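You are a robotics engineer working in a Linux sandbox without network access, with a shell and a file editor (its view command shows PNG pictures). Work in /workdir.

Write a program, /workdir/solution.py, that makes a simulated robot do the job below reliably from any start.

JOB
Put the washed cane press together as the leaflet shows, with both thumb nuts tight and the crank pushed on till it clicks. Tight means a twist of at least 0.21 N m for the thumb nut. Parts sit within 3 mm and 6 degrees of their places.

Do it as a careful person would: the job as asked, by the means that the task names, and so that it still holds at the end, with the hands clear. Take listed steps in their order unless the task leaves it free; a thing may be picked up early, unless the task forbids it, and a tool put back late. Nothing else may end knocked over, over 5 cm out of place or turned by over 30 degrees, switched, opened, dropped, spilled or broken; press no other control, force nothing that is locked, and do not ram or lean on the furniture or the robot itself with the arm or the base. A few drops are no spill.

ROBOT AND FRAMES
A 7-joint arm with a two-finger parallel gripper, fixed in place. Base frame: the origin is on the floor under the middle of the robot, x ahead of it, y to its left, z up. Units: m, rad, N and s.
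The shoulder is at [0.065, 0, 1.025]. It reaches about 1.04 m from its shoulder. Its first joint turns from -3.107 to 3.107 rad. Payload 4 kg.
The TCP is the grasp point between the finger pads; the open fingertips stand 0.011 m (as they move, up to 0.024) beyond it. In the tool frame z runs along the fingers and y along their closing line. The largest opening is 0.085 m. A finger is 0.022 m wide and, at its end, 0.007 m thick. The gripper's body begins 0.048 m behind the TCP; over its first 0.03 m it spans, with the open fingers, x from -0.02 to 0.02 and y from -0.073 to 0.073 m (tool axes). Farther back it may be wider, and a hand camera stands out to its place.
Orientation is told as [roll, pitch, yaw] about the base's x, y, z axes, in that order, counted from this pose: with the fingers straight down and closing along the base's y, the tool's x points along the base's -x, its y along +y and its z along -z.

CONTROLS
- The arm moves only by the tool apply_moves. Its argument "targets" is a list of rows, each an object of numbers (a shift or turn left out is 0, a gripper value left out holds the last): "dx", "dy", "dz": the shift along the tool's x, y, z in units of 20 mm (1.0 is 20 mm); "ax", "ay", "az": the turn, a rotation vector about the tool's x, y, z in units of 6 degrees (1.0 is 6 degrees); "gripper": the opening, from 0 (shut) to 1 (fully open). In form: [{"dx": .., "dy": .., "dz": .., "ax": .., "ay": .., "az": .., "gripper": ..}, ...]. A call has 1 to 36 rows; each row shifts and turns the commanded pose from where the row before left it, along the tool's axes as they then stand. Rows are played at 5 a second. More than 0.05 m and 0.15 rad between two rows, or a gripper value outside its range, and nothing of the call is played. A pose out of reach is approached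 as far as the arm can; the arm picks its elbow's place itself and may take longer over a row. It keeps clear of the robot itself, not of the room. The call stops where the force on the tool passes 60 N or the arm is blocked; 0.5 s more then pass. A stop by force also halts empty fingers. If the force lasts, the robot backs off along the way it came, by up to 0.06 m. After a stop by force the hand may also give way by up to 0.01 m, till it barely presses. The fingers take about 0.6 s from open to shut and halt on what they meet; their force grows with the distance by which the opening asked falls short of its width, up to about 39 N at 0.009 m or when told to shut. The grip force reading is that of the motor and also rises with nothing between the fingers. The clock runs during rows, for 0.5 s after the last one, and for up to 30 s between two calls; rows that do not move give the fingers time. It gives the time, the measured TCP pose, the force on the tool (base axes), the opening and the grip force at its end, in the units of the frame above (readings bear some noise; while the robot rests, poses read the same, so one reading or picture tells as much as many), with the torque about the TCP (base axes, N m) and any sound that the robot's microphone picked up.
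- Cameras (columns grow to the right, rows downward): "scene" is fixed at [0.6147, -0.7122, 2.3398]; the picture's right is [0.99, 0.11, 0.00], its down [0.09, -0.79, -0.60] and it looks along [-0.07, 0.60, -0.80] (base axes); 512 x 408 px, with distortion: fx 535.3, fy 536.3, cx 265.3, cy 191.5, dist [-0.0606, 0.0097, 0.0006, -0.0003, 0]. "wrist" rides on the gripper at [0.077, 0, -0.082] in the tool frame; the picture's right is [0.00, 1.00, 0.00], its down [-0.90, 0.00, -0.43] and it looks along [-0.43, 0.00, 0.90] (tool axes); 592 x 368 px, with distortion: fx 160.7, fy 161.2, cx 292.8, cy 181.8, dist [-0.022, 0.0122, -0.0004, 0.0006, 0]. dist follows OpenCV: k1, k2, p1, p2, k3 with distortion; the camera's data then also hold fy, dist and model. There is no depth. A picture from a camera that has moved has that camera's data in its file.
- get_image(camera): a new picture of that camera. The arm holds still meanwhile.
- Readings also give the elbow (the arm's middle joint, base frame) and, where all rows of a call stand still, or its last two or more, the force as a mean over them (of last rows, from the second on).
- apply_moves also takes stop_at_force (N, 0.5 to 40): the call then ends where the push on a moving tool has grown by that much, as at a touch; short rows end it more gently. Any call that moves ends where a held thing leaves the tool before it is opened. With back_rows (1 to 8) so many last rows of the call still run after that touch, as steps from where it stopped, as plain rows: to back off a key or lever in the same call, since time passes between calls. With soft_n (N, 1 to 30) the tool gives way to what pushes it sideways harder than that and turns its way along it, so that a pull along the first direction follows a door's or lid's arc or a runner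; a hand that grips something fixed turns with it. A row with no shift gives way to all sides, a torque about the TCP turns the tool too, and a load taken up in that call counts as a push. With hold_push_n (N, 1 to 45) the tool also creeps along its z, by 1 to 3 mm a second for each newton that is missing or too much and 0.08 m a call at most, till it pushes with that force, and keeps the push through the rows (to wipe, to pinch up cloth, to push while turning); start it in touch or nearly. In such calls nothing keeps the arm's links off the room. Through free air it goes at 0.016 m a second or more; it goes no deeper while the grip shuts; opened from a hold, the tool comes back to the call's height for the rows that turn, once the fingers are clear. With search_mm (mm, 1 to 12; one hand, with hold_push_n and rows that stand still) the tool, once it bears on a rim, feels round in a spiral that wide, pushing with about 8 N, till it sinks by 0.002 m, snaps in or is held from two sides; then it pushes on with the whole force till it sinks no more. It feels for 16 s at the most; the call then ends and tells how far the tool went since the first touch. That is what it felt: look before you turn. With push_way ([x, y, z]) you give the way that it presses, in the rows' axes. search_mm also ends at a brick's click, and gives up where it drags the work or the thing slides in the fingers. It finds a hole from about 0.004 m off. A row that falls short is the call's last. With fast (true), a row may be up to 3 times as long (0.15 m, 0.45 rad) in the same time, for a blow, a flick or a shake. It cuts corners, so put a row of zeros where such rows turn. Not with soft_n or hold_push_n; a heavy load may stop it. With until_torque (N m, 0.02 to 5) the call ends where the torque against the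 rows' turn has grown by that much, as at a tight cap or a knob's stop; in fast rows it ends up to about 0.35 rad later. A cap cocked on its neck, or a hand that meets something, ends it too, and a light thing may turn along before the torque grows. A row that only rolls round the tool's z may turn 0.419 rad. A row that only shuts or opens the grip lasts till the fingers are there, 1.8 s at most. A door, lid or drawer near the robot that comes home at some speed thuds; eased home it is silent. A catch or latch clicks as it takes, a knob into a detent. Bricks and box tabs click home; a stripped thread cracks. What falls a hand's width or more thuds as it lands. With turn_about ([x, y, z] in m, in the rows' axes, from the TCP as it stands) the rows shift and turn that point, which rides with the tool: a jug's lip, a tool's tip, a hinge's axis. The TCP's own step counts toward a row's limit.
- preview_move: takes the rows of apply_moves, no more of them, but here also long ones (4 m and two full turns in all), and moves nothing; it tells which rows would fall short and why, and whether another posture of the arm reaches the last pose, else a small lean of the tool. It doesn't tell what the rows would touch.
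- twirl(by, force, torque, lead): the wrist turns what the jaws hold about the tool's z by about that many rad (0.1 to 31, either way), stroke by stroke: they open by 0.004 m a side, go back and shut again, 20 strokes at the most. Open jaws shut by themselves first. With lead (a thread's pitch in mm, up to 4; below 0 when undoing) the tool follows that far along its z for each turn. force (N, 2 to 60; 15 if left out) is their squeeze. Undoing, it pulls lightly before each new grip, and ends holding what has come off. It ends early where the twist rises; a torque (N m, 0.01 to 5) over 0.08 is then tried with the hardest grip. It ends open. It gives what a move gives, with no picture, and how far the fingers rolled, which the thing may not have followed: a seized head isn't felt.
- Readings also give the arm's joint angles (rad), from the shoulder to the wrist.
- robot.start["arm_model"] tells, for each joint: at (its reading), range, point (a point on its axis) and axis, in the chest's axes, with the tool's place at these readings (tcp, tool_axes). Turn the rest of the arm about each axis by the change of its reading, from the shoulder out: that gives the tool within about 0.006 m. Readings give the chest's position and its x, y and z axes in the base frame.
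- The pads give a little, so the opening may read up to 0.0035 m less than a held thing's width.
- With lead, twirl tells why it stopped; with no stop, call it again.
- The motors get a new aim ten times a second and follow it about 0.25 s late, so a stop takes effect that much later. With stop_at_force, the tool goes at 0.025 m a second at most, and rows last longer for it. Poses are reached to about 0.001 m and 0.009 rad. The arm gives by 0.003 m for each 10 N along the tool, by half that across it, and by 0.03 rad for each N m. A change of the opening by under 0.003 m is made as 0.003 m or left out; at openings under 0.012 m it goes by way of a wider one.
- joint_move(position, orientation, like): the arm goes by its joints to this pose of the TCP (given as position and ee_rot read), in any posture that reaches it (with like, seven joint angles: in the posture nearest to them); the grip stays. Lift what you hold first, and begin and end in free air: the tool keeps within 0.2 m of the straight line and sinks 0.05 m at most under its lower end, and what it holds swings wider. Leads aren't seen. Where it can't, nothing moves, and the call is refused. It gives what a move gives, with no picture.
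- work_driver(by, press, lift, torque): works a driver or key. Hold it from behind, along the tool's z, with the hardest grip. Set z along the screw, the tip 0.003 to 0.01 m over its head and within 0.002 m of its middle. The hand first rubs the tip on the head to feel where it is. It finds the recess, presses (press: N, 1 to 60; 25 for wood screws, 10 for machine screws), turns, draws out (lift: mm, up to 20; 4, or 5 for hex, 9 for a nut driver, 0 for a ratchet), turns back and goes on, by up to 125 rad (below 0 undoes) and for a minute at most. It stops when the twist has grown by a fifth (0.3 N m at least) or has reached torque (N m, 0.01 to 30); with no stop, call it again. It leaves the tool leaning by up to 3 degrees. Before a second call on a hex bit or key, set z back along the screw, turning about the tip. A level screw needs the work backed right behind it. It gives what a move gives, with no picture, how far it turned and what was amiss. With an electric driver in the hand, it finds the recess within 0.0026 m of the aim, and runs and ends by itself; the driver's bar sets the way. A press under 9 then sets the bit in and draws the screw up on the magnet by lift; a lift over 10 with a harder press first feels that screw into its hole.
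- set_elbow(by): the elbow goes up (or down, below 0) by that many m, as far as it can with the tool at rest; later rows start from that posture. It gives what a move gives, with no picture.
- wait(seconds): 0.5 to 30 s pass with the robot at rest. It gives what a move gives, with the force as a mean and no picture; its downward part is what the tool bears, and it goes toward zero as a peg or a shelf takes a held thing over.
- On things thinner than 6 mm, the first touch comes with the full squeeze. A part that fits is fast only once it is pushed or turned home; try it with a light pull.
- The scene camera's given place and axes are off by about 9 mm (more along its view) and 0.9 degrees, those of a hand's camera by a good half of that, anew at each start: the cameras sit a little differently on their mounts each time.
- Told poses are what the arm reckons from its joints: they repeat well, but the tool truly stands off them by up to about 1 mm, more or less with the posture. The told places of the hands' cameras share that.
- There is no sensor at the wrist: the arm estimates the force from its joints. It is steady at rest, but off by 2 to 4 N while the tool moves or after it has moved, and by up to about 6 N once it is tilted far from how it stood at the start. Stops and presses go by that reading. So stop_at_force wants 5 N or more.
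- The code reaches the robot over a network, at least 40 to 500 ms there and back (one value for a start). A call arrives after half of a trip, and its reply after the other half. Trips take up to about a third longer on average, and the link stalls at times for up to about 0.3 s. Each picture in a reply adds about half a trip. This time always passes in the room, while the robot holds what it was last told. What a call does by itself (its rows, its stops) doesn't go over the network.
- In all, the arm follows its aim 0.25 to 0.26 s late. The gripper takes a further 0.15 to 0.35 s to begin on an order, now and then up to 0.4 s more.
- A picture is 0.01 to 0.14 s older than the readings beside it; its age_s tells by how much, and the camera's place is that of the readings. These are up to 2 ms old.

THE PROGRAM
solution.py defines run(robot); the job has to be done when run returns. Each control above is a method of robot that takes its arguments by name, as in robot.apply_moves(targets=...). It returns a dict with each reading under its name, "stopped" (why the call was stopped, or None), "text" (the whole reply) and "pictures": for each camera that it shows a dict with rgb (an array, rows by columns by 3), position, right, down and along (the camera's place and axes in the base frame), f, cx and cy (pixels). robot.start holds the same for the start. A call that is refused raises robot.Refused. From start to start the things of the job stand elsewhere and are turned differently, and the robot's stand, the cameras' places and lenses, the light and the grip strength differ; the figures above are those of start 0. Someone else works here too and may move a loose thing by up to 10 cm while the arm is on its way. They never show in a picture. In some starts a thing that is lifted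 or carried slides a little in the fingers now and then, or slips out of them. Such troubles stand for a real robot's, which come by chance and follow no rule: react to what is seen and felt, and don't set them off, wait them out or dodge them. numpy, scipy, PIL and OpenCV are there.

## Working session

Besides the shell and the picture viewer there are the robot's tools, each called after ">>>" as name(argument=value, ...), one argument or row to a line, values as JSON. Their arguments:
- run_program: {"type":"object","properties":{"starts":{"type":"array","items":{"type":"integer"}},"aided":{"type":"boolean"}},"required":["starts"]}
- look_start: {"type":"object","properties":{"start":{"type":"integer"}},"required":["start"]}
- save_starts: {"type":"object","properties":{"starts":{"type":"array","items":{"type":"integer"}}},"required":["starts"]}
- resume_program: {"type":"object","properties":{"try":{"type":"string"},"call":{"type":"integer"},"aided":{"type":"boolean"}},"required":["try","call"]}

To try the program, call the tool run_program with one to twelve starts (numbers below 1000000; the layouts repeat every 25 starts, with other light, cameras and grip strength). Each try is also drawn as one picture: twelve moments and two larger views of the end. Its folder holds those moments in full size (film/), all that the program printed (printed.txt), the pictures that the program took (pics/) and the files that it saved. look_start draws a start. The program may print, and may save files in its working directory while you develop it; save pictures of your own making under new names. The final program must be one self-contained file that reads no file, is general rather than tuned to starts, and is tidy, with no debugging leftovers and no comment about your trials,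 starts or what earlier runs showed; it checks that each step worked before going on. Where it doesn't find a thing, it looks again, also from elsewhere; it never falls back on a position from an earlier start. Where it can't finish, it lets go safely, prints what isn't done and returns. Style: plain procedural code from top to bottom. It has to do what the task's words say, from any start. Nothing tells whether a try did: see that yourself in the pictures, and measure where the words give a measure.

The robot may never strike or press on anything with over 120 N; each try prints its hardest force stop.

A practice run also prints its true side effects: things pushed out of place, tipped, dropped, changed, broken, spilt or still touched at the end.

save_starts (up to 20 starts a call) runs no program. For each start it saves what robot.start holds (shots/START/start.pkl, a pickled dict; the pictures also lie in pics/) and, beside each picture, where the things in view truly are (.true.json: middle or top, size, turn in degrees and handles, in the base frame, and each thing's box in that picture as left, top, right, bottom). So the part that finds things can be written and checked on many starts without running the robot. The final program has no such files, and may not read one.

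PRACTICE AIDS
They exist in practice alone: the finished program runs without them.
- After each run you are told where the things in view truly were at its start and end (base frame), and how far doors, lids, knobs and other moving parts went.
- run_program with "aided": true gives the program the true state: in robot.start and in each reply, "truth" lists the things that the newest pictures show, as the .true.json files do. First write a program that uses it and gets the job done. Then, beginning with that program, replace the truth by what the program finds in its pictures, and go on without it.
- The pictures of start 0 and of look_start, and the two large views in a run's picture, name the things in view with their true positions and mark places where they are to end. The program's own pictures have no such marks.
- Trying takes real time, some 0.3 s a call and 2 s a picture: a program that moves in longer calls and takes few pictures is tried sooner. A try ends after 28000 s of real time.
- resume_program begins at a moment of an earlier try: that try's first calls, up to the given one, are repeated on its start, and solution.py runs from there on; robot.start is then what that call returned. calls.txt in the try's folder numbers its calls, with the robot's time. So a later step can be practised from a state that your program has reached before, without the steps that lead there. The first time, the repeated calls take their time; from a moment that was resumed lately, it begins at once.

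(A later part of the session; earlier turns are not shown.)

```bash
cd /workdir && sed -n 1420,1873p solution.py
```

```text
        W.in_hand = inv(view.tool) @ T
    return support


def present_grip():
    return altered(W.grip, pose=inv(W.in_hand))


def see_frame(view):
    """The frame's pose as this picture has it, which cancels the arm's small errors at this posture."""
    blockers = solid_things(W.things[0]) + ([(MODELS[W.held.kind], view.tool @ W.in_hand)] if W.held else [])
    return refine([view], MODELS["frame"], W.frame, [0.001, 0.001, 0.0005, 0, 0, 0.002], blockers, (2, 1.5, 1.5))


def close_in(thing, grip):
    """Brings the open hand just over the thing and measures it; tells whether all round it is as planned.
    Earlier pictures of the thing as it lies count too, since height, tilt and ends show best from several sides."""
    planned, views = thing.pose, []
    travel(backed_off(thing.pose @ grip.pose, 0.1))
    set_fingers(grip.opening)
    for distance in (0.04, 0.035):
        views.append(look())
        blockers, gone = solid_things(thing), []
        T = fit_near(thing.views + views, thing.kind, thing.pose, blockers, thing.askew, 0.008, 0.05)
        if is_shown(views[-1], thing.kind, T, blockers):
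            thing.pose = T
        elif not thing.confirmed:
            gone.append(thing)
        if len(views) == 1:
            gone += [other for other in neighbours(thing, 0.16) if not other.confirmed and has_moved(views[0], other)]
        if gone:
            look_again(gone)
            return False
        distance_off, angle_off = apart(planned, thing.pose)
        if distance_off > 0.006 or angle_off > 0.15:
            thing.views = thing.views + views
            return False
        settle(backed_off(thing.pose @ grip.pose, distance))
    return True


def take(thing, seats):
    """Picks the thing up; returns the place that this grip can bring it to."""
    for other in W.things:
        other.confirmed = False
    for _ in range(5):
        if thing.pose is None:
            look_for([thing], thing.lost_at)
        if thing.pose is None:
            raise Unseen(f"the {thing.kind} isn't to be seen")
        plan = find_plan(thing, seats)
        if plan is None:
            raise NoWay(f"there is no grip on the {thing.kind} as it lies")
        grip, goal = plan
        if close_in(thing, grip):
            break
    else:
        raise Miss(f"the {thing.kind} isn't seen clearly")
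    thing.misses.append(grip)       # until this pinch has held, others go before it
    if not play(line(W.tool, thing.pose @ grip.pose, 0.005), stop_at_force=10):
        raise Miss(f"the fingers met something over the {thing.kind}")
    set_fingers(0)
    if thing.confirmed and W.opening < 0.25 * grip.width:
        thing.mistaken.append(middle_of(thing))
        thing.pose = None
    if abs(W.opening - grip.width) > min(0.003, 0.5 * grip.width):
        raise Miss(f"the fingers did not close on the {thing.kind} as meant")
    W.held, W.grip, W.in_hand, thing.misses, thing.views = thing, grip, inv(W.tool) @ thing.pose, [], []
    W.in_hand[1, 3] -= carry(W.in_hand, grip.point)[1]
    W.gripped = W.in_hand
    go(within_reach(pose(0.04 * Z) @ W.tool), 0.01)
    see_held(look())
    return goal


def aim(goal, distance):
    """Holds the part this far short of its place, by fresh pictures; returns the place as these have it."""
    for _ in range(2):
        view = look()
        if see_held(view) < 0.2 and goal.seat:
            raise Setback(f"the {W.held.kind} has turned in the fingers")
        if goal.seat and way_gap(goal, present_grip(), W.held.kind, solid_things()) < -0.002:
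            raise Setback(f"the {W.held.kind} has slid too far in the fingers")
        target = see_frame(view) @ inv(W.frame) @ goal.pose if goal.seat else goal.pose
        settle(pose(distance * goal.out) @ target @ inv(W.in_hand))
    return target


def short_of(target, out):
    """How far the held part still is from the target, along the way out."""
    middle = MODELS[W.held.kind].middle
    return (carry(W.tool @ W.in_hand, middle) - carry(target, middle)) @ out


def advance(target, out):
    """Moves the held part straight in till it touches something."""
    left = short_of(target, out)
    home = pose(-left * out) @ W.tool
    legs = line(W.tool, pose(0.005 * out) @ home, 0.04) if left > 0.006 else []
    if all(play(line(W.tool, leg, 0.004), stop_at_force=9) for leg in legs):
        play(line(W.tool, pose(-0.008 * out) @ home, 0.001), stop_at_force=6)


def misfit(kind, T, target):
    """How far the part's middle is from its place, and by what angle it is turned from it."""
    middle = MODELS[kind].middle
    return norm(carry(T, middle) - carry(target, middle)), apart(T, target)[1]


def put(goal):
    """Sets the held part into its place, feeling for the way in where it catches; returns the place as seen."""
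    bring(goal)
    height = goal.entry + 0.005
    leeway = 0.005 if goal.seat and W.held.kind != "pan" else 0.002      # the ribs that the pan may land on are low
    for _ in range(4):
        target = aim(goal, height)
        advance(target, goal.out)
        if short_of(target, goal.out) > leeway:
            if goal.seat:
                press(-goal.out, 8, search_mm=4)
            advance(target, goal.out)
        see_held(look(), False)
        distance, angle = misfit(W.held.kind, W.tool @ W.in_hand, target)
        if short_of(target, goal.out) < leeway and distance < 0.007 and angle < 0.12 or not goal.seat:
            return target
        go(pose((height - short_of(target, goal.out)) * goal.out) @ W.tool, 0.005)
    raise Setback(f"the {W.held.kind} doesn't go into its place")


def let_go():
    W.held.pose, W.held = W.tool @ W.in_hand, None
    set_fingers(W.grip.opening)


def park(goal):
    """Lays the held part on the table and backs off."""
    thing = W.held
    put(goal)
    let_go()
    thing.pose, thing.askew = goal.pose, False
    go(backed_off(W.tool, 0.035), 0.01)


def shows_seated(views, thing, target):
    """Whether the pictures show the part in its place rather than somewhere near it; also notes where it is."""
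    model, blockers = MODELS[thing.kind], solid_things(thing)
    home = refine(views, model, target, [0.0008] * 3 + [0.012] * 3, blockers)
    shifts = np.vstack([shift_grid(0.008, 0.002) + h * Z for h in np.arange(0, 0.013, 0.002)])
    starts = [target] if thing.pose is None else [target, thing.pose]
    near = best_fit(views, model, starts, shifts, [0.003] * 3 + [0.05] * 3, blockers)
    at_home, nearby = (edge_support(views, model, T, blockers)[0] for T in (home, near))
    thing.pose = None if max(at_home, nearby) < 0.36 else near if nearby > at_home + 0.12 else home
    thing.lost_at, thing.askew, thing.views = carry(target, model.middle), True, views
    return thing.pose is not None and all(np.less(misfit(thing.kind, thing.pose, target), (0.0028, 0.09)))


def is_seated(thing, target):
    """Checks from just above that the part is in its place, and in doubt from other sides too."""
    views = [look()]
    return shows_seated(views, thing, target) or shows_seated(views + views_round(target[:3, 3]), thing, target)


# ---------------------------------------------------------------- the leaflet's steps

DRIVE_AXIS, YOKE_TOP, NUT_START, SHAFT_END, HUB_HOME = 115, 206, 213, 95, 76.5
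NUT_TORQUE, NUT_PITCH, NUT_CLEAR, STROKE = 0.32, 1.25, 0.042, 3.0


def seats_at(x, y, z, turns, entry, out=Z):
    """The seats at a place in the frame (mm) for these turns of the part."""
    return [place(W.frame @ pose(np.array([x, y, z]) * MM, turn), entry * MM, W.frame[:3, :3] @ out, True) for turn in turns]


def seats_of(kind, number):
    either_way = (LEVEL, PI * Z)
    rolls = (0, 0.2, -0.2, 0.35, -0.35)
    if kind == "pan":
        return seats_at(0, -29.6, 12, [LEVEL], 190)
    if kind == "strainer":
        pan = carry(inv(W.frame) @ all_of("pan")[0].pose, [0, -0.0562, 0]) / MM
        return seats_at(pan[0], pan[1], 16, either_way, 30)
    if kind == "drive roller":
        return seats_at(0, 0, DRIVE_AXIS, [roll * X for roll in rolls], 92)
    if kind == "block":
        x = 55 * (1 - 2 * number)
        return seats_at(x, 0, 123, either_way, 76) + seats_at(x, 0, 160, (PI * X, PI * Y), 76)
    if kind == "pressure roller":
        return seats_at(0, 0, 168, [(spin(end) @ spin(roll * X))[:3, :3] for end in either_way for roll in rolls], 39)
    if kind == "yoke":
        return seats_at(0, 0, 198.5, either_way, 26)
    if kind == "nut":
        return seats_at(*STUDS[number], NUT_START, [k * PI / 6 * Z for k in range(12)], STUD_TOP - NUT_START)
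    roll = see_shaft()
    return seats_at(HUB_HOME, 0, DRIVE_AXIS, [(roll + k * PI / 3) * X for k in range(6)], SHAFT_END - HUB_HOME + 3, X)


def see_shaft():
    """How the hexagon on the drive roller's end is turned, from a corner that points to the back."""
    model = make_model([hexagon([(76, 7.6), (91, 7.6), (95, 4.95)], 0)], 1)
    travel(beside_shaft(125, 125))
    set_fingers(FULL_OPEN)
    views = [look()]
    go(beside_shaft(115, 115, 0.55))
    views.append(look())
    rolls = np.radians(np.arange(-30, 30, 2))
    fits = [refine(views, model, W.frame @ pose(DRIVE_AXIS * MM * Z, roll * X), [0.001, 0.0007, 0.0005, 0, 0, 0],
                   reaches=(2, 1.5, 1.5), axes=W.frame[:3, :3]) for roll in rolls]
    support = np.array([edge_support(views, model, T)[0] for T in fits])
    return np.angle(np.exp(6j * rolls) @ (support - support.min()) ** 4) / 6


def tighten(nut):
    """Runs a nut that sits on its stud down to the yoke and tightens it; tells whether the torque was reached.
    The wrist is wound back before each stroke, so that it stays well inside its range."""
    foot, lowest = nut.pose[:3, 3].copy(), W.table + YOKE_TOP * MM

    def over(roll, lift=0.0):
        return upright(foot + (tip_of(0.032) + 0.002 + lift) * Z, bearing(foot) + roll)

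    go(backed_off(W.tool, 0.035), 0.01)
    travel(over(0, 0.03))
    set_fingers(NUT_CLEAR)
    go(over(STROKE / 2, 0.03))
    settle(over(STROKE / 2, 0.03))
    if not play(line(W.tool, over(STROKE / 2), 0.003), stop_at_force=10):
        raise Setback("the fingers met something over the nut")
    for _ in range(22):
        reply = note(W.robot.twirl(by=STROKE, force=15, torque=NUT_TORQUE, lead=NUT_PITCH))
        foot[2] = max(foot[2] - NUT_PITCH * MM * reply["fingers rolled"] / (2 * PI), lowest)
        set_fingers(NUT_CLEAR)
        if reply["stopped"]:
            break
        move(line(W.tool, over(0), 0.01) + line(over(0), over(STROKE / 2), 0.01))
    nut.pose = pose(foot, nut.pose[:3, :3])
    go(backed_off(W.tool, 0.035), 0.01)
    return "torque asked" in str(reply["stopped"])


def push_on(goal):
    """Slides the crank's hub onto the shaft and pushes till it clicks."""
    bring(goal)
    W.clicked = False
    for _ in range(3):
        target = aim(goal, goal.entry)
        press(-goal.out, 8, search_mm=4)
        if W.clicked or short_of(target, goal.out) < 0.011:
            for force in (14, 20, 26):
                if not W.clicked:
                    press(-goal.out, force, 5)
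            press(-goal.out, 1, 5)
            return
        go(pose((goal.entry - short_of(target, goal.out)) * goal.out) @ W.tool, 0.005)
    raise Setback("the crank doesn't go onto the shaft")


def beside_shaft(x, z, lean=0.3):
    """A tool pose on the crank side (mm in the frame), leaning clear of the press, with the camera outside."""
    return W.frame @ pose([x * MM, 0, z * MM], lean * Y) @ upright([0, 0, 0], 0)


def see_crank(crank):
    """How far the crank's hub stands off its place on the shaft, and by what angle the crank is off hanging
    straight down; None if it isn't on the shaft."""
    view, model, blockers = look(), MODELS["crank"], solid_things(crank)
    hanging = W.frame @ pose([HUB_HOME * MM, 0, DRIVE_AXIS * MM], -PI / 2 * X)
    starts = [hanging @ spin(a * X) for a in np.radians(np.arange(-180, 180, 3))]
    T = best_fit([view], model, starts, np.outer(np.arange(-0.002, 0.016, 0.001), hanging[:3, 0]),
                 [0.003, 0.0005, 0.0005, 0.05, 0.005, 0.005], blockers, axes=W.frame[:3, :3], about=hanging[:3, 3])
    crank.pose, crank.lost_at = T if is_shown(view, "crank", T, blockers) else None, hanging[:3, 3]
    return None if crank.pose is None else ((inv(hanging) @ T)[0, 3], turn_of(inv(hanging) @ T)[0])


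def push_home(standoff):
    """Pushes the hub on with the shut fingertips."""
    set_fingers(0)
    start = beside_shaft(HUB_HOME + 28 + 20 + standoff / MM, DRIVE_AXIS + 12)
    go(start, 0.01)
    for force in (12, 22, 32, 42):
        if force == 12 or not W.clicked:
            press(-W.frame[:3, 0], force, 10)
    go(start, 0.01)


def set_straight(crank, beyond):
    """Brings the handle to the lowest point, or this far beyond, between the fingers without squeezing it."""
    down = pose(beyond * W.frame[:3, 1]) @ beside_shaft(HUB_HOME + 76, DRIVE_AXIS - 82 + 12)
    room = clearance(hand_model(FULL_OPEN), way_up(down, W.table + 0.2), solid_things(crank))
    if posture(down) is not None and room > 0.003:
        set_fingers(FULL_OPEN)
        go(pose(0.06 * Z) @ down)
        if play(line(W.tool, down, 0.01), stop_at_force=10):
            set_fingers(0.027)
            set_fingers(0.05)
        go(pose(0.06 * Z) @ down)


def fit_crank(crank):
    """Puts the crank on, unless it already hangs there; tells whether it has clicked home."""
    outside = beside_shaft(HUB_HOME + 65, DRIVE_AXIS + 45)
    seen = None
    if was_last_near(crank, outside[:3, 3], 0.08):
        travel(outside)
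        seen = see_crank(crank)
    if seen is None:
        push_on(fetch(crank, seats_of("crank", 0)))
        let_go()
        go(W.tool @ pose(-0.04 * Z), 0.01)
        seen = see_crank(crank)
    if seen is not None and (seen[0] > 0.0025 or not W.clicked):
        travel(outside)
        push_home(seen[0])
        go(outside)
        set_fingers(0.05)
        seen = see_crank(crank)
    for beyond in (0.001, 0.0035, 0.001):
        if seen is not None and abs(seen[1]) > 0.045:
            travel(outside)
            set_straight(crank, -np.sign(seen[1]) * beyond)
            go(outside)
            seen = see_crank(crank)
    return seen is not None and seen[0] < (0.003 if W.clicked else 0.0015)


def look_round(thing):
    """Looks afresh at a thing that can't be found or got at, and at all that lies near it and may have been knocked."""
    look_again([thing] + neighbours(thing, 0.1))


def make_room(thing):
    """Lays the nearest other part aside, if there is one in the fingers' way."""
    def distance(other):
        return gap(MODELS[other.kind], other.pose, MODELS[thing.kind], thing.pose)

    others = [other for other in neighbours(thing, 0.15) if other.kind in PINCHES and distance(other) < 0.03]
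    if others:
        park(take(min(others, key=distance), []))


def fetch(thing, seats):
    """Takes the part in a grip that can bring it to a seat, putting it down for a new grip where need be."""
    for _ in range(4):
        goal = take(thing, seats)
        if goal.seat:
            return goal
        park(goal)
    raise Setback(f"there is no good grip on the {thing.kind}")


def was_last_near(thing, point, distance):
    """Whether the part was last seen, or was lost, over this point and off the table."""
    last = last_place(thing)
    return last is not None and norm((last - point)[:2]) < distance and last[2] > W.table + 0.022


def is_there_already(thing, seat):
    """Whether a part that was left or lost over its place is in it after all; a nut may be at any height on its stud."""
    middle = carry(seat.pose, MODELS[thing.kind].middle)
    if not was_last_near(thing, middle, 0.02):
        return False
    views = views_round(middle)
    sinks = (0, 0.0035, 0.007) if thing.kind == "nut" else (0,)
    return any(shows_seated(views, thing, pose(-sink * Z) @ seat.pose) for sink in sinks)


def fit_part(thing, number):
    """Brings one part into its place; tells whether it sits there."""
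    if thing.kind == "crank":
        return fit_crank(thing)
    seats = seats_of(thing.kind, number)
    target = seats[0].pose
    if not is_there_already(thing, seats[0]):
        target = put(fetch(thing, seats))
        let_go()
    if thing.kind == "nut":
        return tighten(thing) and is_seated(thing, pose((YOKE_TOP - NUT_START) * MM * Z) @ target)
    go(backed_off(W.tool, 0.035), 0.01)
    return is_seated(thing, target)


def set_down():
    """Puts the held part on a free stretch of the table, flat or else as it hangs; failing that, back where it lay."""
    grip = present_grip()
    for turns in (None, [(W.tool @ W.in_hand)[:3, :3]]):
        for spot in sorted(parking_places(W.held, turns), key=lambda spot: strain(spot.pose @ grip.pose))[:12]:
            if strain(spot.pose @ grip.pose) < np.inf and way_gap(spot, grip, W.held.kind, solid_things()) > -0.002:
                park(spot)
                return
    park(place(W.held.pose))


def recover():
    """After a setback: leaves the hand empty, open and above everything."""
    knocks = W.knocks
    for _ in range(3):
        try:
            if W.held:
                set_down()
            elif W.grip and W.opening < W.grip.opening - 0.003:
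                set_fingers(W.grip.opening)
            if W.tool[2, 3] < W.table + 0.29:
                move(free_way_up(backed_off(W.tool, 0.02), W.table + 0.3))
            return
        except (Setback, W.robot.Refused) as trouble:
            print("Setback:", trouble)
            if W.knocks > knocks:
                return


def do_step(kind, number):
    """One step of the leaflet, tried afresh after a setback; tells whether it is done."""
    things = sorted((thing for thing in all_of(kind) if not thing.fixed), key=lambda thing: thing.pose is None)
    thing, remedy, blocks, searches = things[0], None, 0, 0
    for _ in range(12):
        try:
            if remedy and last_place(thing) is not None:
                remedy(thing)
            remedy = None
            if fit_part(thing, number):
                thing.fixed = True
                return True
            print(f"Setback: the {kind} doesn't sit in its place")
        except (Setback, W.robot.Refused) as trouble:
            print("Setback:", trouble)
            recover()
            blocks += isinstance(trouble, NoWay)
            searches += isinstance(trouble, Unseen)
            remedy = look_round if isinstance(trouble, (NoWay, Miss, Unseen)) else None
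            if isinstance(trouble, NoWay) and blocks % 2 == 0 and thing.pose is not None:
                remedy = make_room
        if W.knocks > 1 or W.held or searches > 2:
            break
    return False


STEPS = (("pan", 0), ("strainer", 0), ("drive roller", 0), ("block", 0), ("block", 1), ("pressure roller", 0),
         ("yoke", 0), ("nut", 0), ("nut", 1), ("crank", 0))


def run(robot):
    W.robot, W.mount, W.grey, W.table = robot, CAMERA_MOUNT, None, USUAL_TABLE
    W.held, W.grip, W.clicked, W.knocks = None, None, False, 0
    W.things = [SimpleNamespace(kind=kind, fixed=kind not in LOOSE_KINDS, pose=None, lost_at=None, askew=False,
                                confirmed=False, views=[], mistaken=[], misses=[])
                for kind in ("frame", "leaflet") + LOOSE_KINDS]
    note(robot.start)
    left = list(STEPS)
    try:
        survey()
        while left and do_step(*left[0]):
            left.pop(0)
    except (Setback, robot.Refused) as trouble:
        print("Setback:", trouble)
    recover()
    print("Not done: " + ", ".join(kind for kind, _ in left) if left else "The press is put together.")
```

>>> run_program(
  starts=[219,220,221,222,223,224,225,226,227,228,229,230],
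)

```text
start 219: the program ran to its end; ended at 1278 s after 568 calls; force stops 0; side effects: none; picture: runs/057_start219/film.png
truly, at the start (base frame, m): juice pan middle [0.37, 0.344, 0.756], turned 161.0 degrees; pulp strainer middle [0.547, 0.495, 0.766], turned 80.0 degrees; drive roller middle [0.705, 0.114, 0.773], turned 138.0 degrees; bearing block middle [0.559, 0.08, 0.758], turned -96.0 degrees; bearing block middle [0.451, 0.093, 0.758], turned 51.0 degrees; pressure roller middle [0.707, 0.209, 0.773], turned 89.0 degrees; top yoke middle [0.369, 0.692, 0.767], turned 106.0 degrees; thumb nut middle [0.266, 0.414, 0.749], turned -70.0 degrees; thumb nut middle [0.134, 0.461, 0.749], turned 106.0 degrees; press crank middle [0.752, -0.097, 0.753], turned 67.0 degrees
truly, at the end (base frame, m): juice pan middle [0.546, 0.261, 0.768], turned -45.0 degrees; pulp strainer middle [0.506, 0.222, 0.782], turned -45.0 degrees; drive roller middle [0.575, 0.274, 0.855], turned -135.0 degrees; bearing block middle [0.605, 0.244, 0.881], turned 135.0 degrees; pressure roller middle [0.565, 0.283, 0.908], turned 45.0 degrees; top yoke middle [0.565, 0.283, 0.945], turned -45.0 degrees; thumb nut middle [0.507, 0.302, 0.955], turned -141.0 degrees; thumb nut middle [0.624, 0.264, 0.955], turned 28.0 degrees; press crank middle [0.654, 0.194, 0.814], turned -135.0 degrees; roller cradle middle [0.699, 0.163, 0.749], turned -10.0 degrees; leaflet middle [0.934, 0.344, 0.873], turned -45.0 degrees
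The press is put together.

start 220: the program ran to its end; ended at 1215 s after 537 calls; force stops 0; side effects: none; picture: runs/057_start220/film.png
truly, at the start (base frame, m): juice pan middle [0.388, 0.091, 0.756], turned -22.0 degrees; pulp strainer middle [0.682, 0.049, 0.766], turned -165.0 degrees; drive roller middle [0.578, -0.258, 0.773], turned 44.0 degrees; bearing block middle [0.442, -0.151, 0.758], turned 68.0 degrees; bearing block middle [0.369, -0.065, 0.758], turned 130.0 degrees; pressure roller middle [0.673, -0.267, 0.773], turned -5.0 degrees; top yoke middle [0.688, 0.368, 0.767], turned -47.0 degrees; thumb nut middle [0.383, 0.412, 0.749], turned 167.0 degrees; thumb nut middle [0.416, 0.266, 0.749], turned 167.0 degrees; press crank middle [0.412, -0.402, 0.753], turned 10.0 degrees
truly, at the end (base frame, m): juice pan middle [0.52, -0.051, 0.768], turned -89.0 degrees; pulp strainer middle [0.464, -0.053, 0.782], turned 90.0 degrees; drive roller middle [0.55, -0.063, 0.855], turned 180.0 degrees; bearing block middle [0.55, -0.105, 0.881], turned 90.0 degrees; pressure roller middle [0.551, -0.049, 0.908], turned 0.0 degrees; top yoke middle [0.55, -0.05, 0.945], turned -90.0 degrees; thumb nut middle [0.578, -0.105, 0.955], turned 107.0 degrees; thumb nut middle [0.522, 0.005, 0.955], turned 129.0 degrees; press crank middle [0.551, -0.175, 0.814], turned 0.0 degrees; roller cradle middle [0.626, -0.256, 0.749], turned -104.0 degrees; leaflet middle [0.846, -0.341, 0.873], turned -88.0 degrees
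The press is put together.

start 221: the program ran to its end; ended at 1408 s after 638 calls; force stops 0; side effects: none; picture: runs/057_start221/film.png
truly, at the start (base frame, m): juice pan middle [0.446, -0.029, 0.756], turned -112.0 degrees; pulp strainer middle [0.721, -0.052, 0.766], turned -73.0 degrees; drive roller middle [0.56, -0.467, 0.773], turned 33.0 degrees; bearing block middle [0.395, -0.256, 0.758], turned 178.0 degrees; bearing block middle [0.358, -0.338, 0.758], turned 1.0 degrees; pressure roller middle [0.651, -0.494, 0.773], turned -16.0 degrees; top yoke middle [0.513, 0.218, 0.767], turned -178.0 degrees; thumb nut middle [0.581, 0.01, 0.749], turned -45.0 degrees; thumb nut middle [0.403, 0.189, 0.749], turned -70.0 degrees; press crank middle [0.499, -0.63, 0.753], turned -11.0 degrees
truly, at the end (base frame, m): juice pan middle [0.521, -0.25, 0.768], turned -90.0 degrees; pulp strainer middle [0.465, -0.25, 0.782], turned -90.0 degrees; drive roller middle [0.55, -0.263, 0.855], turned -180.0 degrees; bearing block middle [0.55, -0.195, 0.881], turned -90.0 degrees; bearing block middle [0.55, -0.304, 0.881], turned 90.0 degrees; pressure roller middle [0.549, -0.249, 0.908], turned 180.0 degrees; top yoke middle [0.551, -0.251, 0.945], turned 90.0 degrees; thumb nut middle [0.522, -0.195, 0.955], turned -88.0 degrees; thumb nut middle [0.578, -0.305, 0.955], turned -140.0 degrees; press crank middle [0.55, -0.375, 0.814], turned 180.0 degrees; roller cradle middle [0.608, -0.474, 0.749], turned -115.0 degrees; leaflet middle [0.838, -0.553, 0.873], turned -94.0 degrees
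Setback: the block left the fingers
The press is put together.

start 222: the program ran to its end; ended at 1371 s after 639 calls; force stops 0; side effects: none; picture: runs/057_start222/film.png
truly, at the start (base frame, m): juice pan middle [0.342, 0.297, 0.756], turned -42.0 degrees; pulp strainer middle [0.485, 0.114, 0.766], turned 39.0 degrees; drive roller middle [0.749, 0.055, 0.773], turned 116.0 degrees; bearing block middle [0.351, 0.427, 0.758], turned 91.0 degrees; bearing block middle [0.577, -0.039, 0.758], turned -50.0 degrees; pressure roller middle [0.788, 0.142, 0.773], turned 67.0 degrees; top yoke middle [0.505, 0.531, 0.77], turned 119.0 degrees; thumb nut middle [0.359, 0.1, 0.749], turned 71.0 degrees; thumb nut middle [0.242, 0.383, 0.749], turned 95.0 degrees; press crank middle [0.853, -0.084, 0.753], turned 67.0 degrees; yoke rest middle [0.527, 0.488, 0.752], turned -61.0 degrees
truly, at the end (base frame, m): juice pan middle [0.581, 0.225, 0.768], turned -44.0 degrees; pulp strainer middle [0.542, 0.185, 0.782], turned -45.0 degrees; drive roller middle [0.61, 0.238, 0.855], turned -135.0 degrees; bearing block middle [0.64, 0.209, 0.881], turned -45.0 degrees; pressure roller middle [0.6, 0.248, 0.908], turned 45.0 degrees; top yoke middle [0.602, 0.247, 0.945], turned -45.0 degrees; thumb nut middle [0.542, 0.266, 0.955], turned 37.0 degrees; thumb nut middle [0.66, 0.228, 0.955], turned 36.0 degrees; press crank middle [0.69, 0.16, 0.814], turned 45.0 degrees; roller cradle middle [0.762, 0.102, 0.749], turned -32.0 degrees; leaflet middle [1.001, 0.21, 0.873], turned -43.0 degrees
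Setback: the pan left the fingers
The press is put together.

start 223: the program ran to its end; ended at 1230 s after 528 calls; force stops 0; side effects: none; picture: runs/057_start223/film.png
truly, at the start (base frame, m): juice pan middle [0.327, 0.36, 0.756], turned 107.0 degrees; pulp strainer middle [0.515, 0.326, 0.766], turned 165.0 degrees; drive roller middle [0.479, -0.041, 0.773], turned 47.0 degrees; bearing block middle [0.394, 0.015, 0.758], turned -28.0 degrees; bearing block middle [0.662, 0.239, 0.758], turned 1.0 degrees; pressure roller middle [0.574, -0.045, 0.773], turned -2.0 degrees; top yoke middle [0.355, 0.609, 0.767], turned -25.0 degrees; thumb nut middle [0.269, 0.144, 0.749], turned -136.0 degrees; thumb nut middle [0.494, 0.405, 0.749], turned -160.0 degrees; press crank middle [0.312, -0.081, 0.753], turned -14.0 degrees; roller cradle middle [0.528, -0.036, 0.749], turned -101.0 degrees; leaflet middle [0.742, -0.055, 0.873], turned -91.0 degrees
truly, at the end (base frame, m): juice pan middle [0.469, 0.201, 0.768], turned -91.0 degrees; pulp strainer middle [0.413, 0.202, 0.782], turned -90.0 degrees; drive roller middle [0.5, 0.187, 0.855], turned -180.0 degrees; bearing block middle [0.5, 0.256, 0.881], turned -90.0 degrees; bearing block middle [0.5, 0.145, 0.881], turned -90.0 degrees; pressure roller middle [0.5, 0.2, 0.908], turned 180.0 degrees; top yoke middle [0.5, 0.199, 0.945], turned 90.0 degrees; thumb nut middle [0.472, 0.255, 0.955], turned -113.0 degrees; thumb nut middle [0.528, 0.145, 0.955], turned 161.0 degrees; press crank middle [0.499, 0.075, 0.814], turned 180.0 degrees; roller cradle middle [0.526, -0.036, 0.749], turned -101.0 degrees; leaflet middle [0.742, -0.055, 0.873], turned -91.0 degrees
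The press is put together.

start 224: the program ran to its end; ended at 1115 s after 530 calls; force stops 0; side effects: none; picture: runs/057_start224/film.png
truly, at the start (base frame, m): juice pan middle [0.478, 0.387, 0.756], turned -45.0 degrees; pulp strainer middle [0.23, 0.335, 0.766], turned -127.0 degrees; drive roller middle [0.705, 0.15, 0.773], turned 94.0 degrees; bearing block middle [0.322, 0.213, 0.758], turned 40.0 degrees; bearing block middle [0.464, 0.057, 0.758], turned -51.0 degrees; pressure roller middle [0.773, 0.217, 0.773], turned 45.0 degrees; top yoke middle [0.382, 0.651, 0.766], turned 15.0 degrees; thumb nut middle [0.33, 0.273, 0.749], turned -61.0 degrees; thumb nut middle [0.117, 0.405, 0.749], turned 117.0 degrees; press crank middle [0.653, -0.063, 0.753], turned 46.0 degrees
truly, at the end (base frame, m): juice pan middle [0.545, 0.261, 0.768], turned -45.0 degrees; pulp strainer middle [0.506, 0.222, 0.782], turned 135.0 degrees; drive roller middle [0.575, 0.274, 0.855], turned -135.0 degrees; bearing block middle [0.604, 0.244, 0.881], turned -45.0 degrees; bearing block middle [0.527, 0.322, 0.881], turned -45.0 degrees; pressure roller middle [0.566, 0.283, 0.908], turned 45.0 degrees; top yoke middle [0.565, 0.282, 0.945], turned -45.0 degrees; thumb nut middle [0.507, 0.302, 0.955], turned -92.0 degrees; thumb nut middle [0.624, 0.264, 0.955], turned 27.0 degrees; press crank middle [0.655, 0.195, 0.814], turned 45.0 degrees; roller cradle middle [0.734, 0.188, 0.749], turned -54.0 degrees; leaflet middle [0.993, 0.262, 0.873], turned -47.0 degrees
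The press is put together.

start 225: the program ran to its end; ended at 1318 s after 519 calls; force stops 0; side effects: none; picture: runs/057_start225/film.png
truly, at the start (base frame, m): juice pan middle [0.111, 0.568, 0.756], turned 135.0 degrees; pulp strainer middle [0.457, 0.532, 0.766], turned 12.0 degrees; drive roller middle [0.697, 0.284, 0.773], turned 107.0 degrees; bearing block middle [0.556, 0.507, 0.758], turned -104.0 degrees; bearing block middle [0.391, 0.239, 0.758], turned 133.0 degrees; pressure roller middle [0.748, 0.364, 0.773], turned 58.0 degrees; top yoke middle [0.485, 0.722, 0.767], turned 95.0 degrees; thumb nut middle [0.377, 0.475, 0.749], turned 8.0 degrees; thumb nut middle [0.287, 0.471, 0.749], turned 112.0 degrees; press crank middle [0.638, 0.154, 0.753], turned 22.0 degrees
truly, at the end (base frame, m): juice pan middle [0.509, 0.369, 0.768], turned -45.0 degrees; pulp strainer middle [0.471, 0.33, 0.782], turned -45.0 degrees; drive roller middle [0.539, 0.38, 0.855], turned -135.0 degrees; bearing block middle [0.569, 0.35, 0.881], turned -45.0 degrees; pressure roller middle [0.53, 0.39, 0.908], turned -135.0 degrees; top yoke middle [0.531, 0.388, 0.945], turned -45.0 degrees; thumb nut middle [0.589, 0.37, 0.955], turned -15.0 degrees; thumb nut middle [0.472, 0.408, 0.955], turned 86.0 degrees; press crank middle [0.618, 0.299, 0.814], turned -135.0 degrees; roller cradle middle [0.716, 0.327, 0.749], turned -41.0 degrees; leaflet middle [0.92, 0.423, 0.873], turned -47.0 degrees
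The press is put together.

start 226: the program ran to its end; ended at 1254 s after 557 calls; force stops 0; side effects: none; picture: runs/057_start226/film.png
truly, at the start (base frame, m): juice pan middle [0.281, 0.4, 0.756], turned 114.0 degrees; pulp strainer middle [0.408, 0.521, 0.766], turned -178.0 degrees; drive roller middle [0.599, 0.192, 0.773], turned 88.0 degrees; bearing block middle [0.569, 0.039, 0.758], turned -158.0 degrees; bearing block middle [0.48, 0.146, 0.758], turned -130.0 degrees; pressure roller middle [0.673, 0.25, 0.773], turned 39.0 degrees; top yoke middle [0.274, 0.692, 0.771], turned -72.0 degrees; thumb nut middle [0.159, 0.587, 0.749], turned -44.0 degrees; thumb nut middle [0.236, 0.558, 0.749], turned -118.0 degrees; press crank middle [0.727, 0.036, 0.753], turned 74.0 degrees
truly, at the end (base frame, m): juice pan middle [0.51, 0.367, 0.768], turned -45.0 degrees; pulp strainer middle [0.471, 0.326, 0.782], turned 135.0 degrees; drive roller middle [0.54, 0.38, 0.855], turned -135.0 degrees; bearing block middle [0.569, 0.35, 0.881], turned -45.0 degrees; pressure roller middle [0.531, 0.389, 0.908], turned -135.0 degrees; top yoke middle [0.53, 0.389, 0.945], turned 135.0 degrees; thumb nut middle [0.589, 0.37, 0.955], turned -96.0 degrees; thumb nut middle [0.472, 0.408, 0.955], turned -144.0 degrees; press crank middle [0.618, 0.299, 0.814], turned -135.0 degrees; roller cradle middle [0.631, 0.226, 0.749], turned -60.0 degrees; leaflet middle [0.854, 0.389, 0.873], turned -58.0 degrees
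The press is put together.

start 227: the program ran to its end; ended at 1150 s after 493 calls; force stops 0; side effects: none; picture: runs/057_start227/film.png
truly, at the start (base frame, m): juice pan middle [0.356, 0.513, 0.756], turned 13.0 degrees; pulp strainer middle [0.46, 0.219, 0.766], turned -138.0 degrees; drive roller middle [0.496, -0.116, 0.773], turned 21.0 degrees; bearing block middle [0.343, 0.271, 0.758], turned -13.0 degrees; bearing block middle [0.645, 0.067, 0.758], turned 35.0 degrees; pressure roller middle [0.58, -0.161, 0.773], turned -27.0 degrees; top yoke middle [0.658, 0.339, 0.771], turned -116.0 degrees; thumb nut middle [0.45, 0.312, 0.749], turned 25.0 degrees; thumb nut middle [0.558, 0.209, 0.749], turned -60.0 degrees; press crank middle [0.345, -0.211, 0.753], turned -7.0 degrees; roller cradle middle [0.542, -0.133, 0.749], turned -126.0 degrees
truly, at the end (base frame, m): juice pan middle [0.521, 0.049, 0.768], turned -90.0 degrees; pulp strainer middle [0.465, 0.049, 0.782], turned -90.0 degrees; drive roller middle [0.549, 0.037, 0.855], turned 180.0 degrees; bearing block middle [0.55, -0.004, 0.881], turned -90.0 degrees; pressure roller middle [0.551, 0.051, 0.908], turned 180.0 degrees; top yoke middle [0.55, 0.051, 0.945], turned -90.0 degrees; thumb nut middle [0.522, 0.105, 0.955], turned -27.0 degrees; thumb nut middle [0.578, -0.005, 0.955], turned -90.0 degrees; press crank middle [0.55, -0.075, 0.814], turned 1.0 degrees; roller cradle middle [0.54, -0.132, 0.749], turned -126.0 degrees; leaflet middle [0.847, -0.244, 0.873], turned -85.0 degrees
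The press is put together.

start 228: the program ran to its end; ended at 1069 s after 495 calls; force stops 0; side effects: none; picture: runs/057_start228/film.png
truly, at the start (base frame, m): juice pan middle [0.283, 0.298, 0.756], turned 79.0 degrees; pulp strainer middle [0.65, 0.504, 0.766], turned -117.0 degrees; drive roller middle [0.713, 0.156, 0.773], turned 118.0 degrees; bearing block middle [0.537, 0.173, 0.758], turned -15.0 degrees; bearing block middle [0.606, 0.077, 0.758], turned -27.0 degrees; pressure roller middle [0.747, 0.244, 0.773], turned 69.0 degrees; top yoke middle [0.377, 0.461, 0.767], turned 56.0 degrees; thumb nut middle [0.168, 0.515, 0.749], turned -51.0 degrees; thumb nut middle [0.08, 0.553, 0.749], turned 35.0 degrees; press crank middle [0.687, -0.049, 0.753], turned 43.0 degrees
truly, at the end (base frame, m): juice pan middle [0.51, 0.297, 0.768], turned -45.0 degrees; pulp strainer middle [0.471, 0.257, 0.782], turned 135.0 degrees; drive roller middle [0.539, 0.309, 0.855], turned -135.0 degrees; bearing block middle [0.569, 0.279, 0.881], turned -45.0 degrees; pressure roller middle [0.53, 0.319, 0.908], turned -135.0 degrees; top yoke middle [0.531, 0.317, 0.945], turned -45.0 degrees; thumb nut middle [0.589, 0.299, 0.955], turned -138.0 degrees; thumb nut middle [0.472, 0.337, 0.955], turned -27.0 degrees; press crank middle [0.62, 0.231, 0.814], turned 45.0 degrees; roller cradle middle [0.723, 0.203, 0.749], turned -30.0 degrees; leaflet middle [0.91, 0.351, 0.873], turned -43.0 degrees
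The press is put together.

start 229: the program ran to its end; ended at 1149 s after 522 calls; force stops 0; side effects: none; picture: runs/057_start229/film.png
truly, at the start (base frame, m): juice pan middle [0.37, 0.22, 0.756], turned -15.0 degrees; pulp strainer middle [0.579, -0.002, 0.766], turned -83.0 degrees; drive roller middle [0.555, -0.368, 0.773], turned 27.0 degrees; bearing block middle [0.682, -0.134, 0.758], turned 146.0 degrees; bearing block middle [0.417, -0.005, 0.758], turned 165.0 degrees; pressure roller middle [0.643, -0.404, 0.773], turned -22.0 degrees; top yoke middle [0.393, -0.115, 0.767], turned 10.0 degrees; thumb nut middle [0.506, 0.254, 0.749], turned -86.0 degrees; thumb nut middle [0.371, 0.073, 0.749], turned 61.0 degrees; press crank middle [0.355, -0.552, 0.753], turned -6.0 degrees; yoke rest middle [0.56, 0.145, 0.752], turned -90.0 degrees
truly, at the end (base frame, m): juice pan middle [0.52, -0.201, 0.768], turned -90.0 degrees; pulp strainer middle [0.465, -0.202, 0.782], turned -90.0 degrees; drive roller middle [0.55, -0.213, 0.855], turned -180.0 degrees; bearing block middle [0.55, -0.255, 0.881], turned 90.0 degrees; pressure roller middle [0.549, -0.2, 0.908], turned 0.0 degrees; top yoke middle [0.55, -0.201, 0.945], turned -90.0 degrees; thumb nut middle [0.578, -0.255, 0.955], turned -157.0 degrees; thumb nut middle [0.522, -0.145, 0.955], turned 24.0 degrees; press crank middle [0.55, -0.326, 0.814], turned 179.0 degrees; roller cradle middle [0.601, -0.379, 0.749], turned -120.0 degrees; leaflet middle [0.845, -0.384, 0.873], turned -90.0 degrees
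The press is put together.

start 230: the program ran to its end; ended at 1373 s after 559 calls; force stops 0; side effects: none; picture: runs/057_start230/film.png
truly, at the start (base frame, m): juice pan middle [0.188, 0.344, 0.756], turned -142.0 degrees; pulp strainer middle [0.395, 0.404, 0.766], turned 142.0 degrees; drive roller middle [0.747, 0.074, 0.773], turned 125.0 degrees; bearing block middle [0.5, 0.43, 0.758], turned -10.0 degrees; bearing block middle [0.442, 0.182, 0.758], turned -6.0 degrees; pressure roller middle [0.77, 0.166, 0.773], turned 77.0 degrees; top yoke middle [0.19, 0.577, 0.767], turned -155.0 degrees; thumb nut middle [0.334, 0.184, 0.749], turned 76.0 degrees; thumb nut middle [0.355, 0.262, 0.749], turned 37.0 degrees; press crank middle [0.716, -0.117, 0.753], turned 73.0 degrees
truly, at the end (base frame, m): juice pan middle [0.544, 0.261, 0.768], turned -45.0 degrees; pulp strainer middle [0.506, 0.222, 0.782], turned 135.0 degrees; drive roller middle [0.575, 0.274, 0.855], turned -135.0 degrees; bearing block middle [0.605, 0.244, 0.881], turned -45.0 degrees; bearing block middle [0.527, 0.322, 0.881], turned -45.0 degrees; pressure roller middle [0.565, 0.283, 0.908], turned 45.0 degrees; top yoke middle [0.566, 0.282, 0.945], turned -45.0 degrees; thumb nut middle [0.507, 0.302, 0.955], turned 81.0 degrees; thumb nut middle [0.624, 0.264, 0.955], turned 18.0 degrees; press crank middle [0.654, 0.194, 0.814], turned -136.0 degrees; roller cradle middle [0.751, 0.122, 0.749], turned -22.0 degrees; leaflet middle [0.967, 0.283, 0.873], turned -48.0 degrees
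Setback: the yoke left the fingers
The press is put together.
```

```bash
cd /workdir && cmp solution.py final_v10.py && echo "solution.py is the plain v10 build" && ls runs | tail -24 && ls runs/057_start230 && grep -n -i "twirl" runs/057_start230/calls.txt | tail -4 && tail -12 runs/057_start230/calls.txt | cut -c1-220
```

```text
solution.py is the plain v10 build
054_start19
055_start7
056_start209
056_start210
056_start211
056_start212
056_start213
056_start214
056_start215
056_start216
056_start217
056_start218
057_start219
057_start220
057_start221
057_start222
057_start223
057_start224
057_start225
057_start226
057_start227
057_start228
057_start229
057_start230
calls.txt
film
film.png
pics
printed.txt
solution.py
489:489 1209.2 s twirl
492:492 1226.5 s twirl
495:495 1244.0 s twirl
498:498 1268.7 s twirl
548 1352.8 s joint_move
549 1354.6 s apply_moves
550 1357.1 s apply_moves
551 1358.3 s apply_moves
552 1361.7 s apply_moves
553 1363.9 s apply_moves
554 1365.9 s apply_moves
555 1367.3 s apply_moves
556 1368.5 s apply_moves
557 1369.8 s wait
558 1370.1 s get_image
559 1372.6 s apply_moves
```

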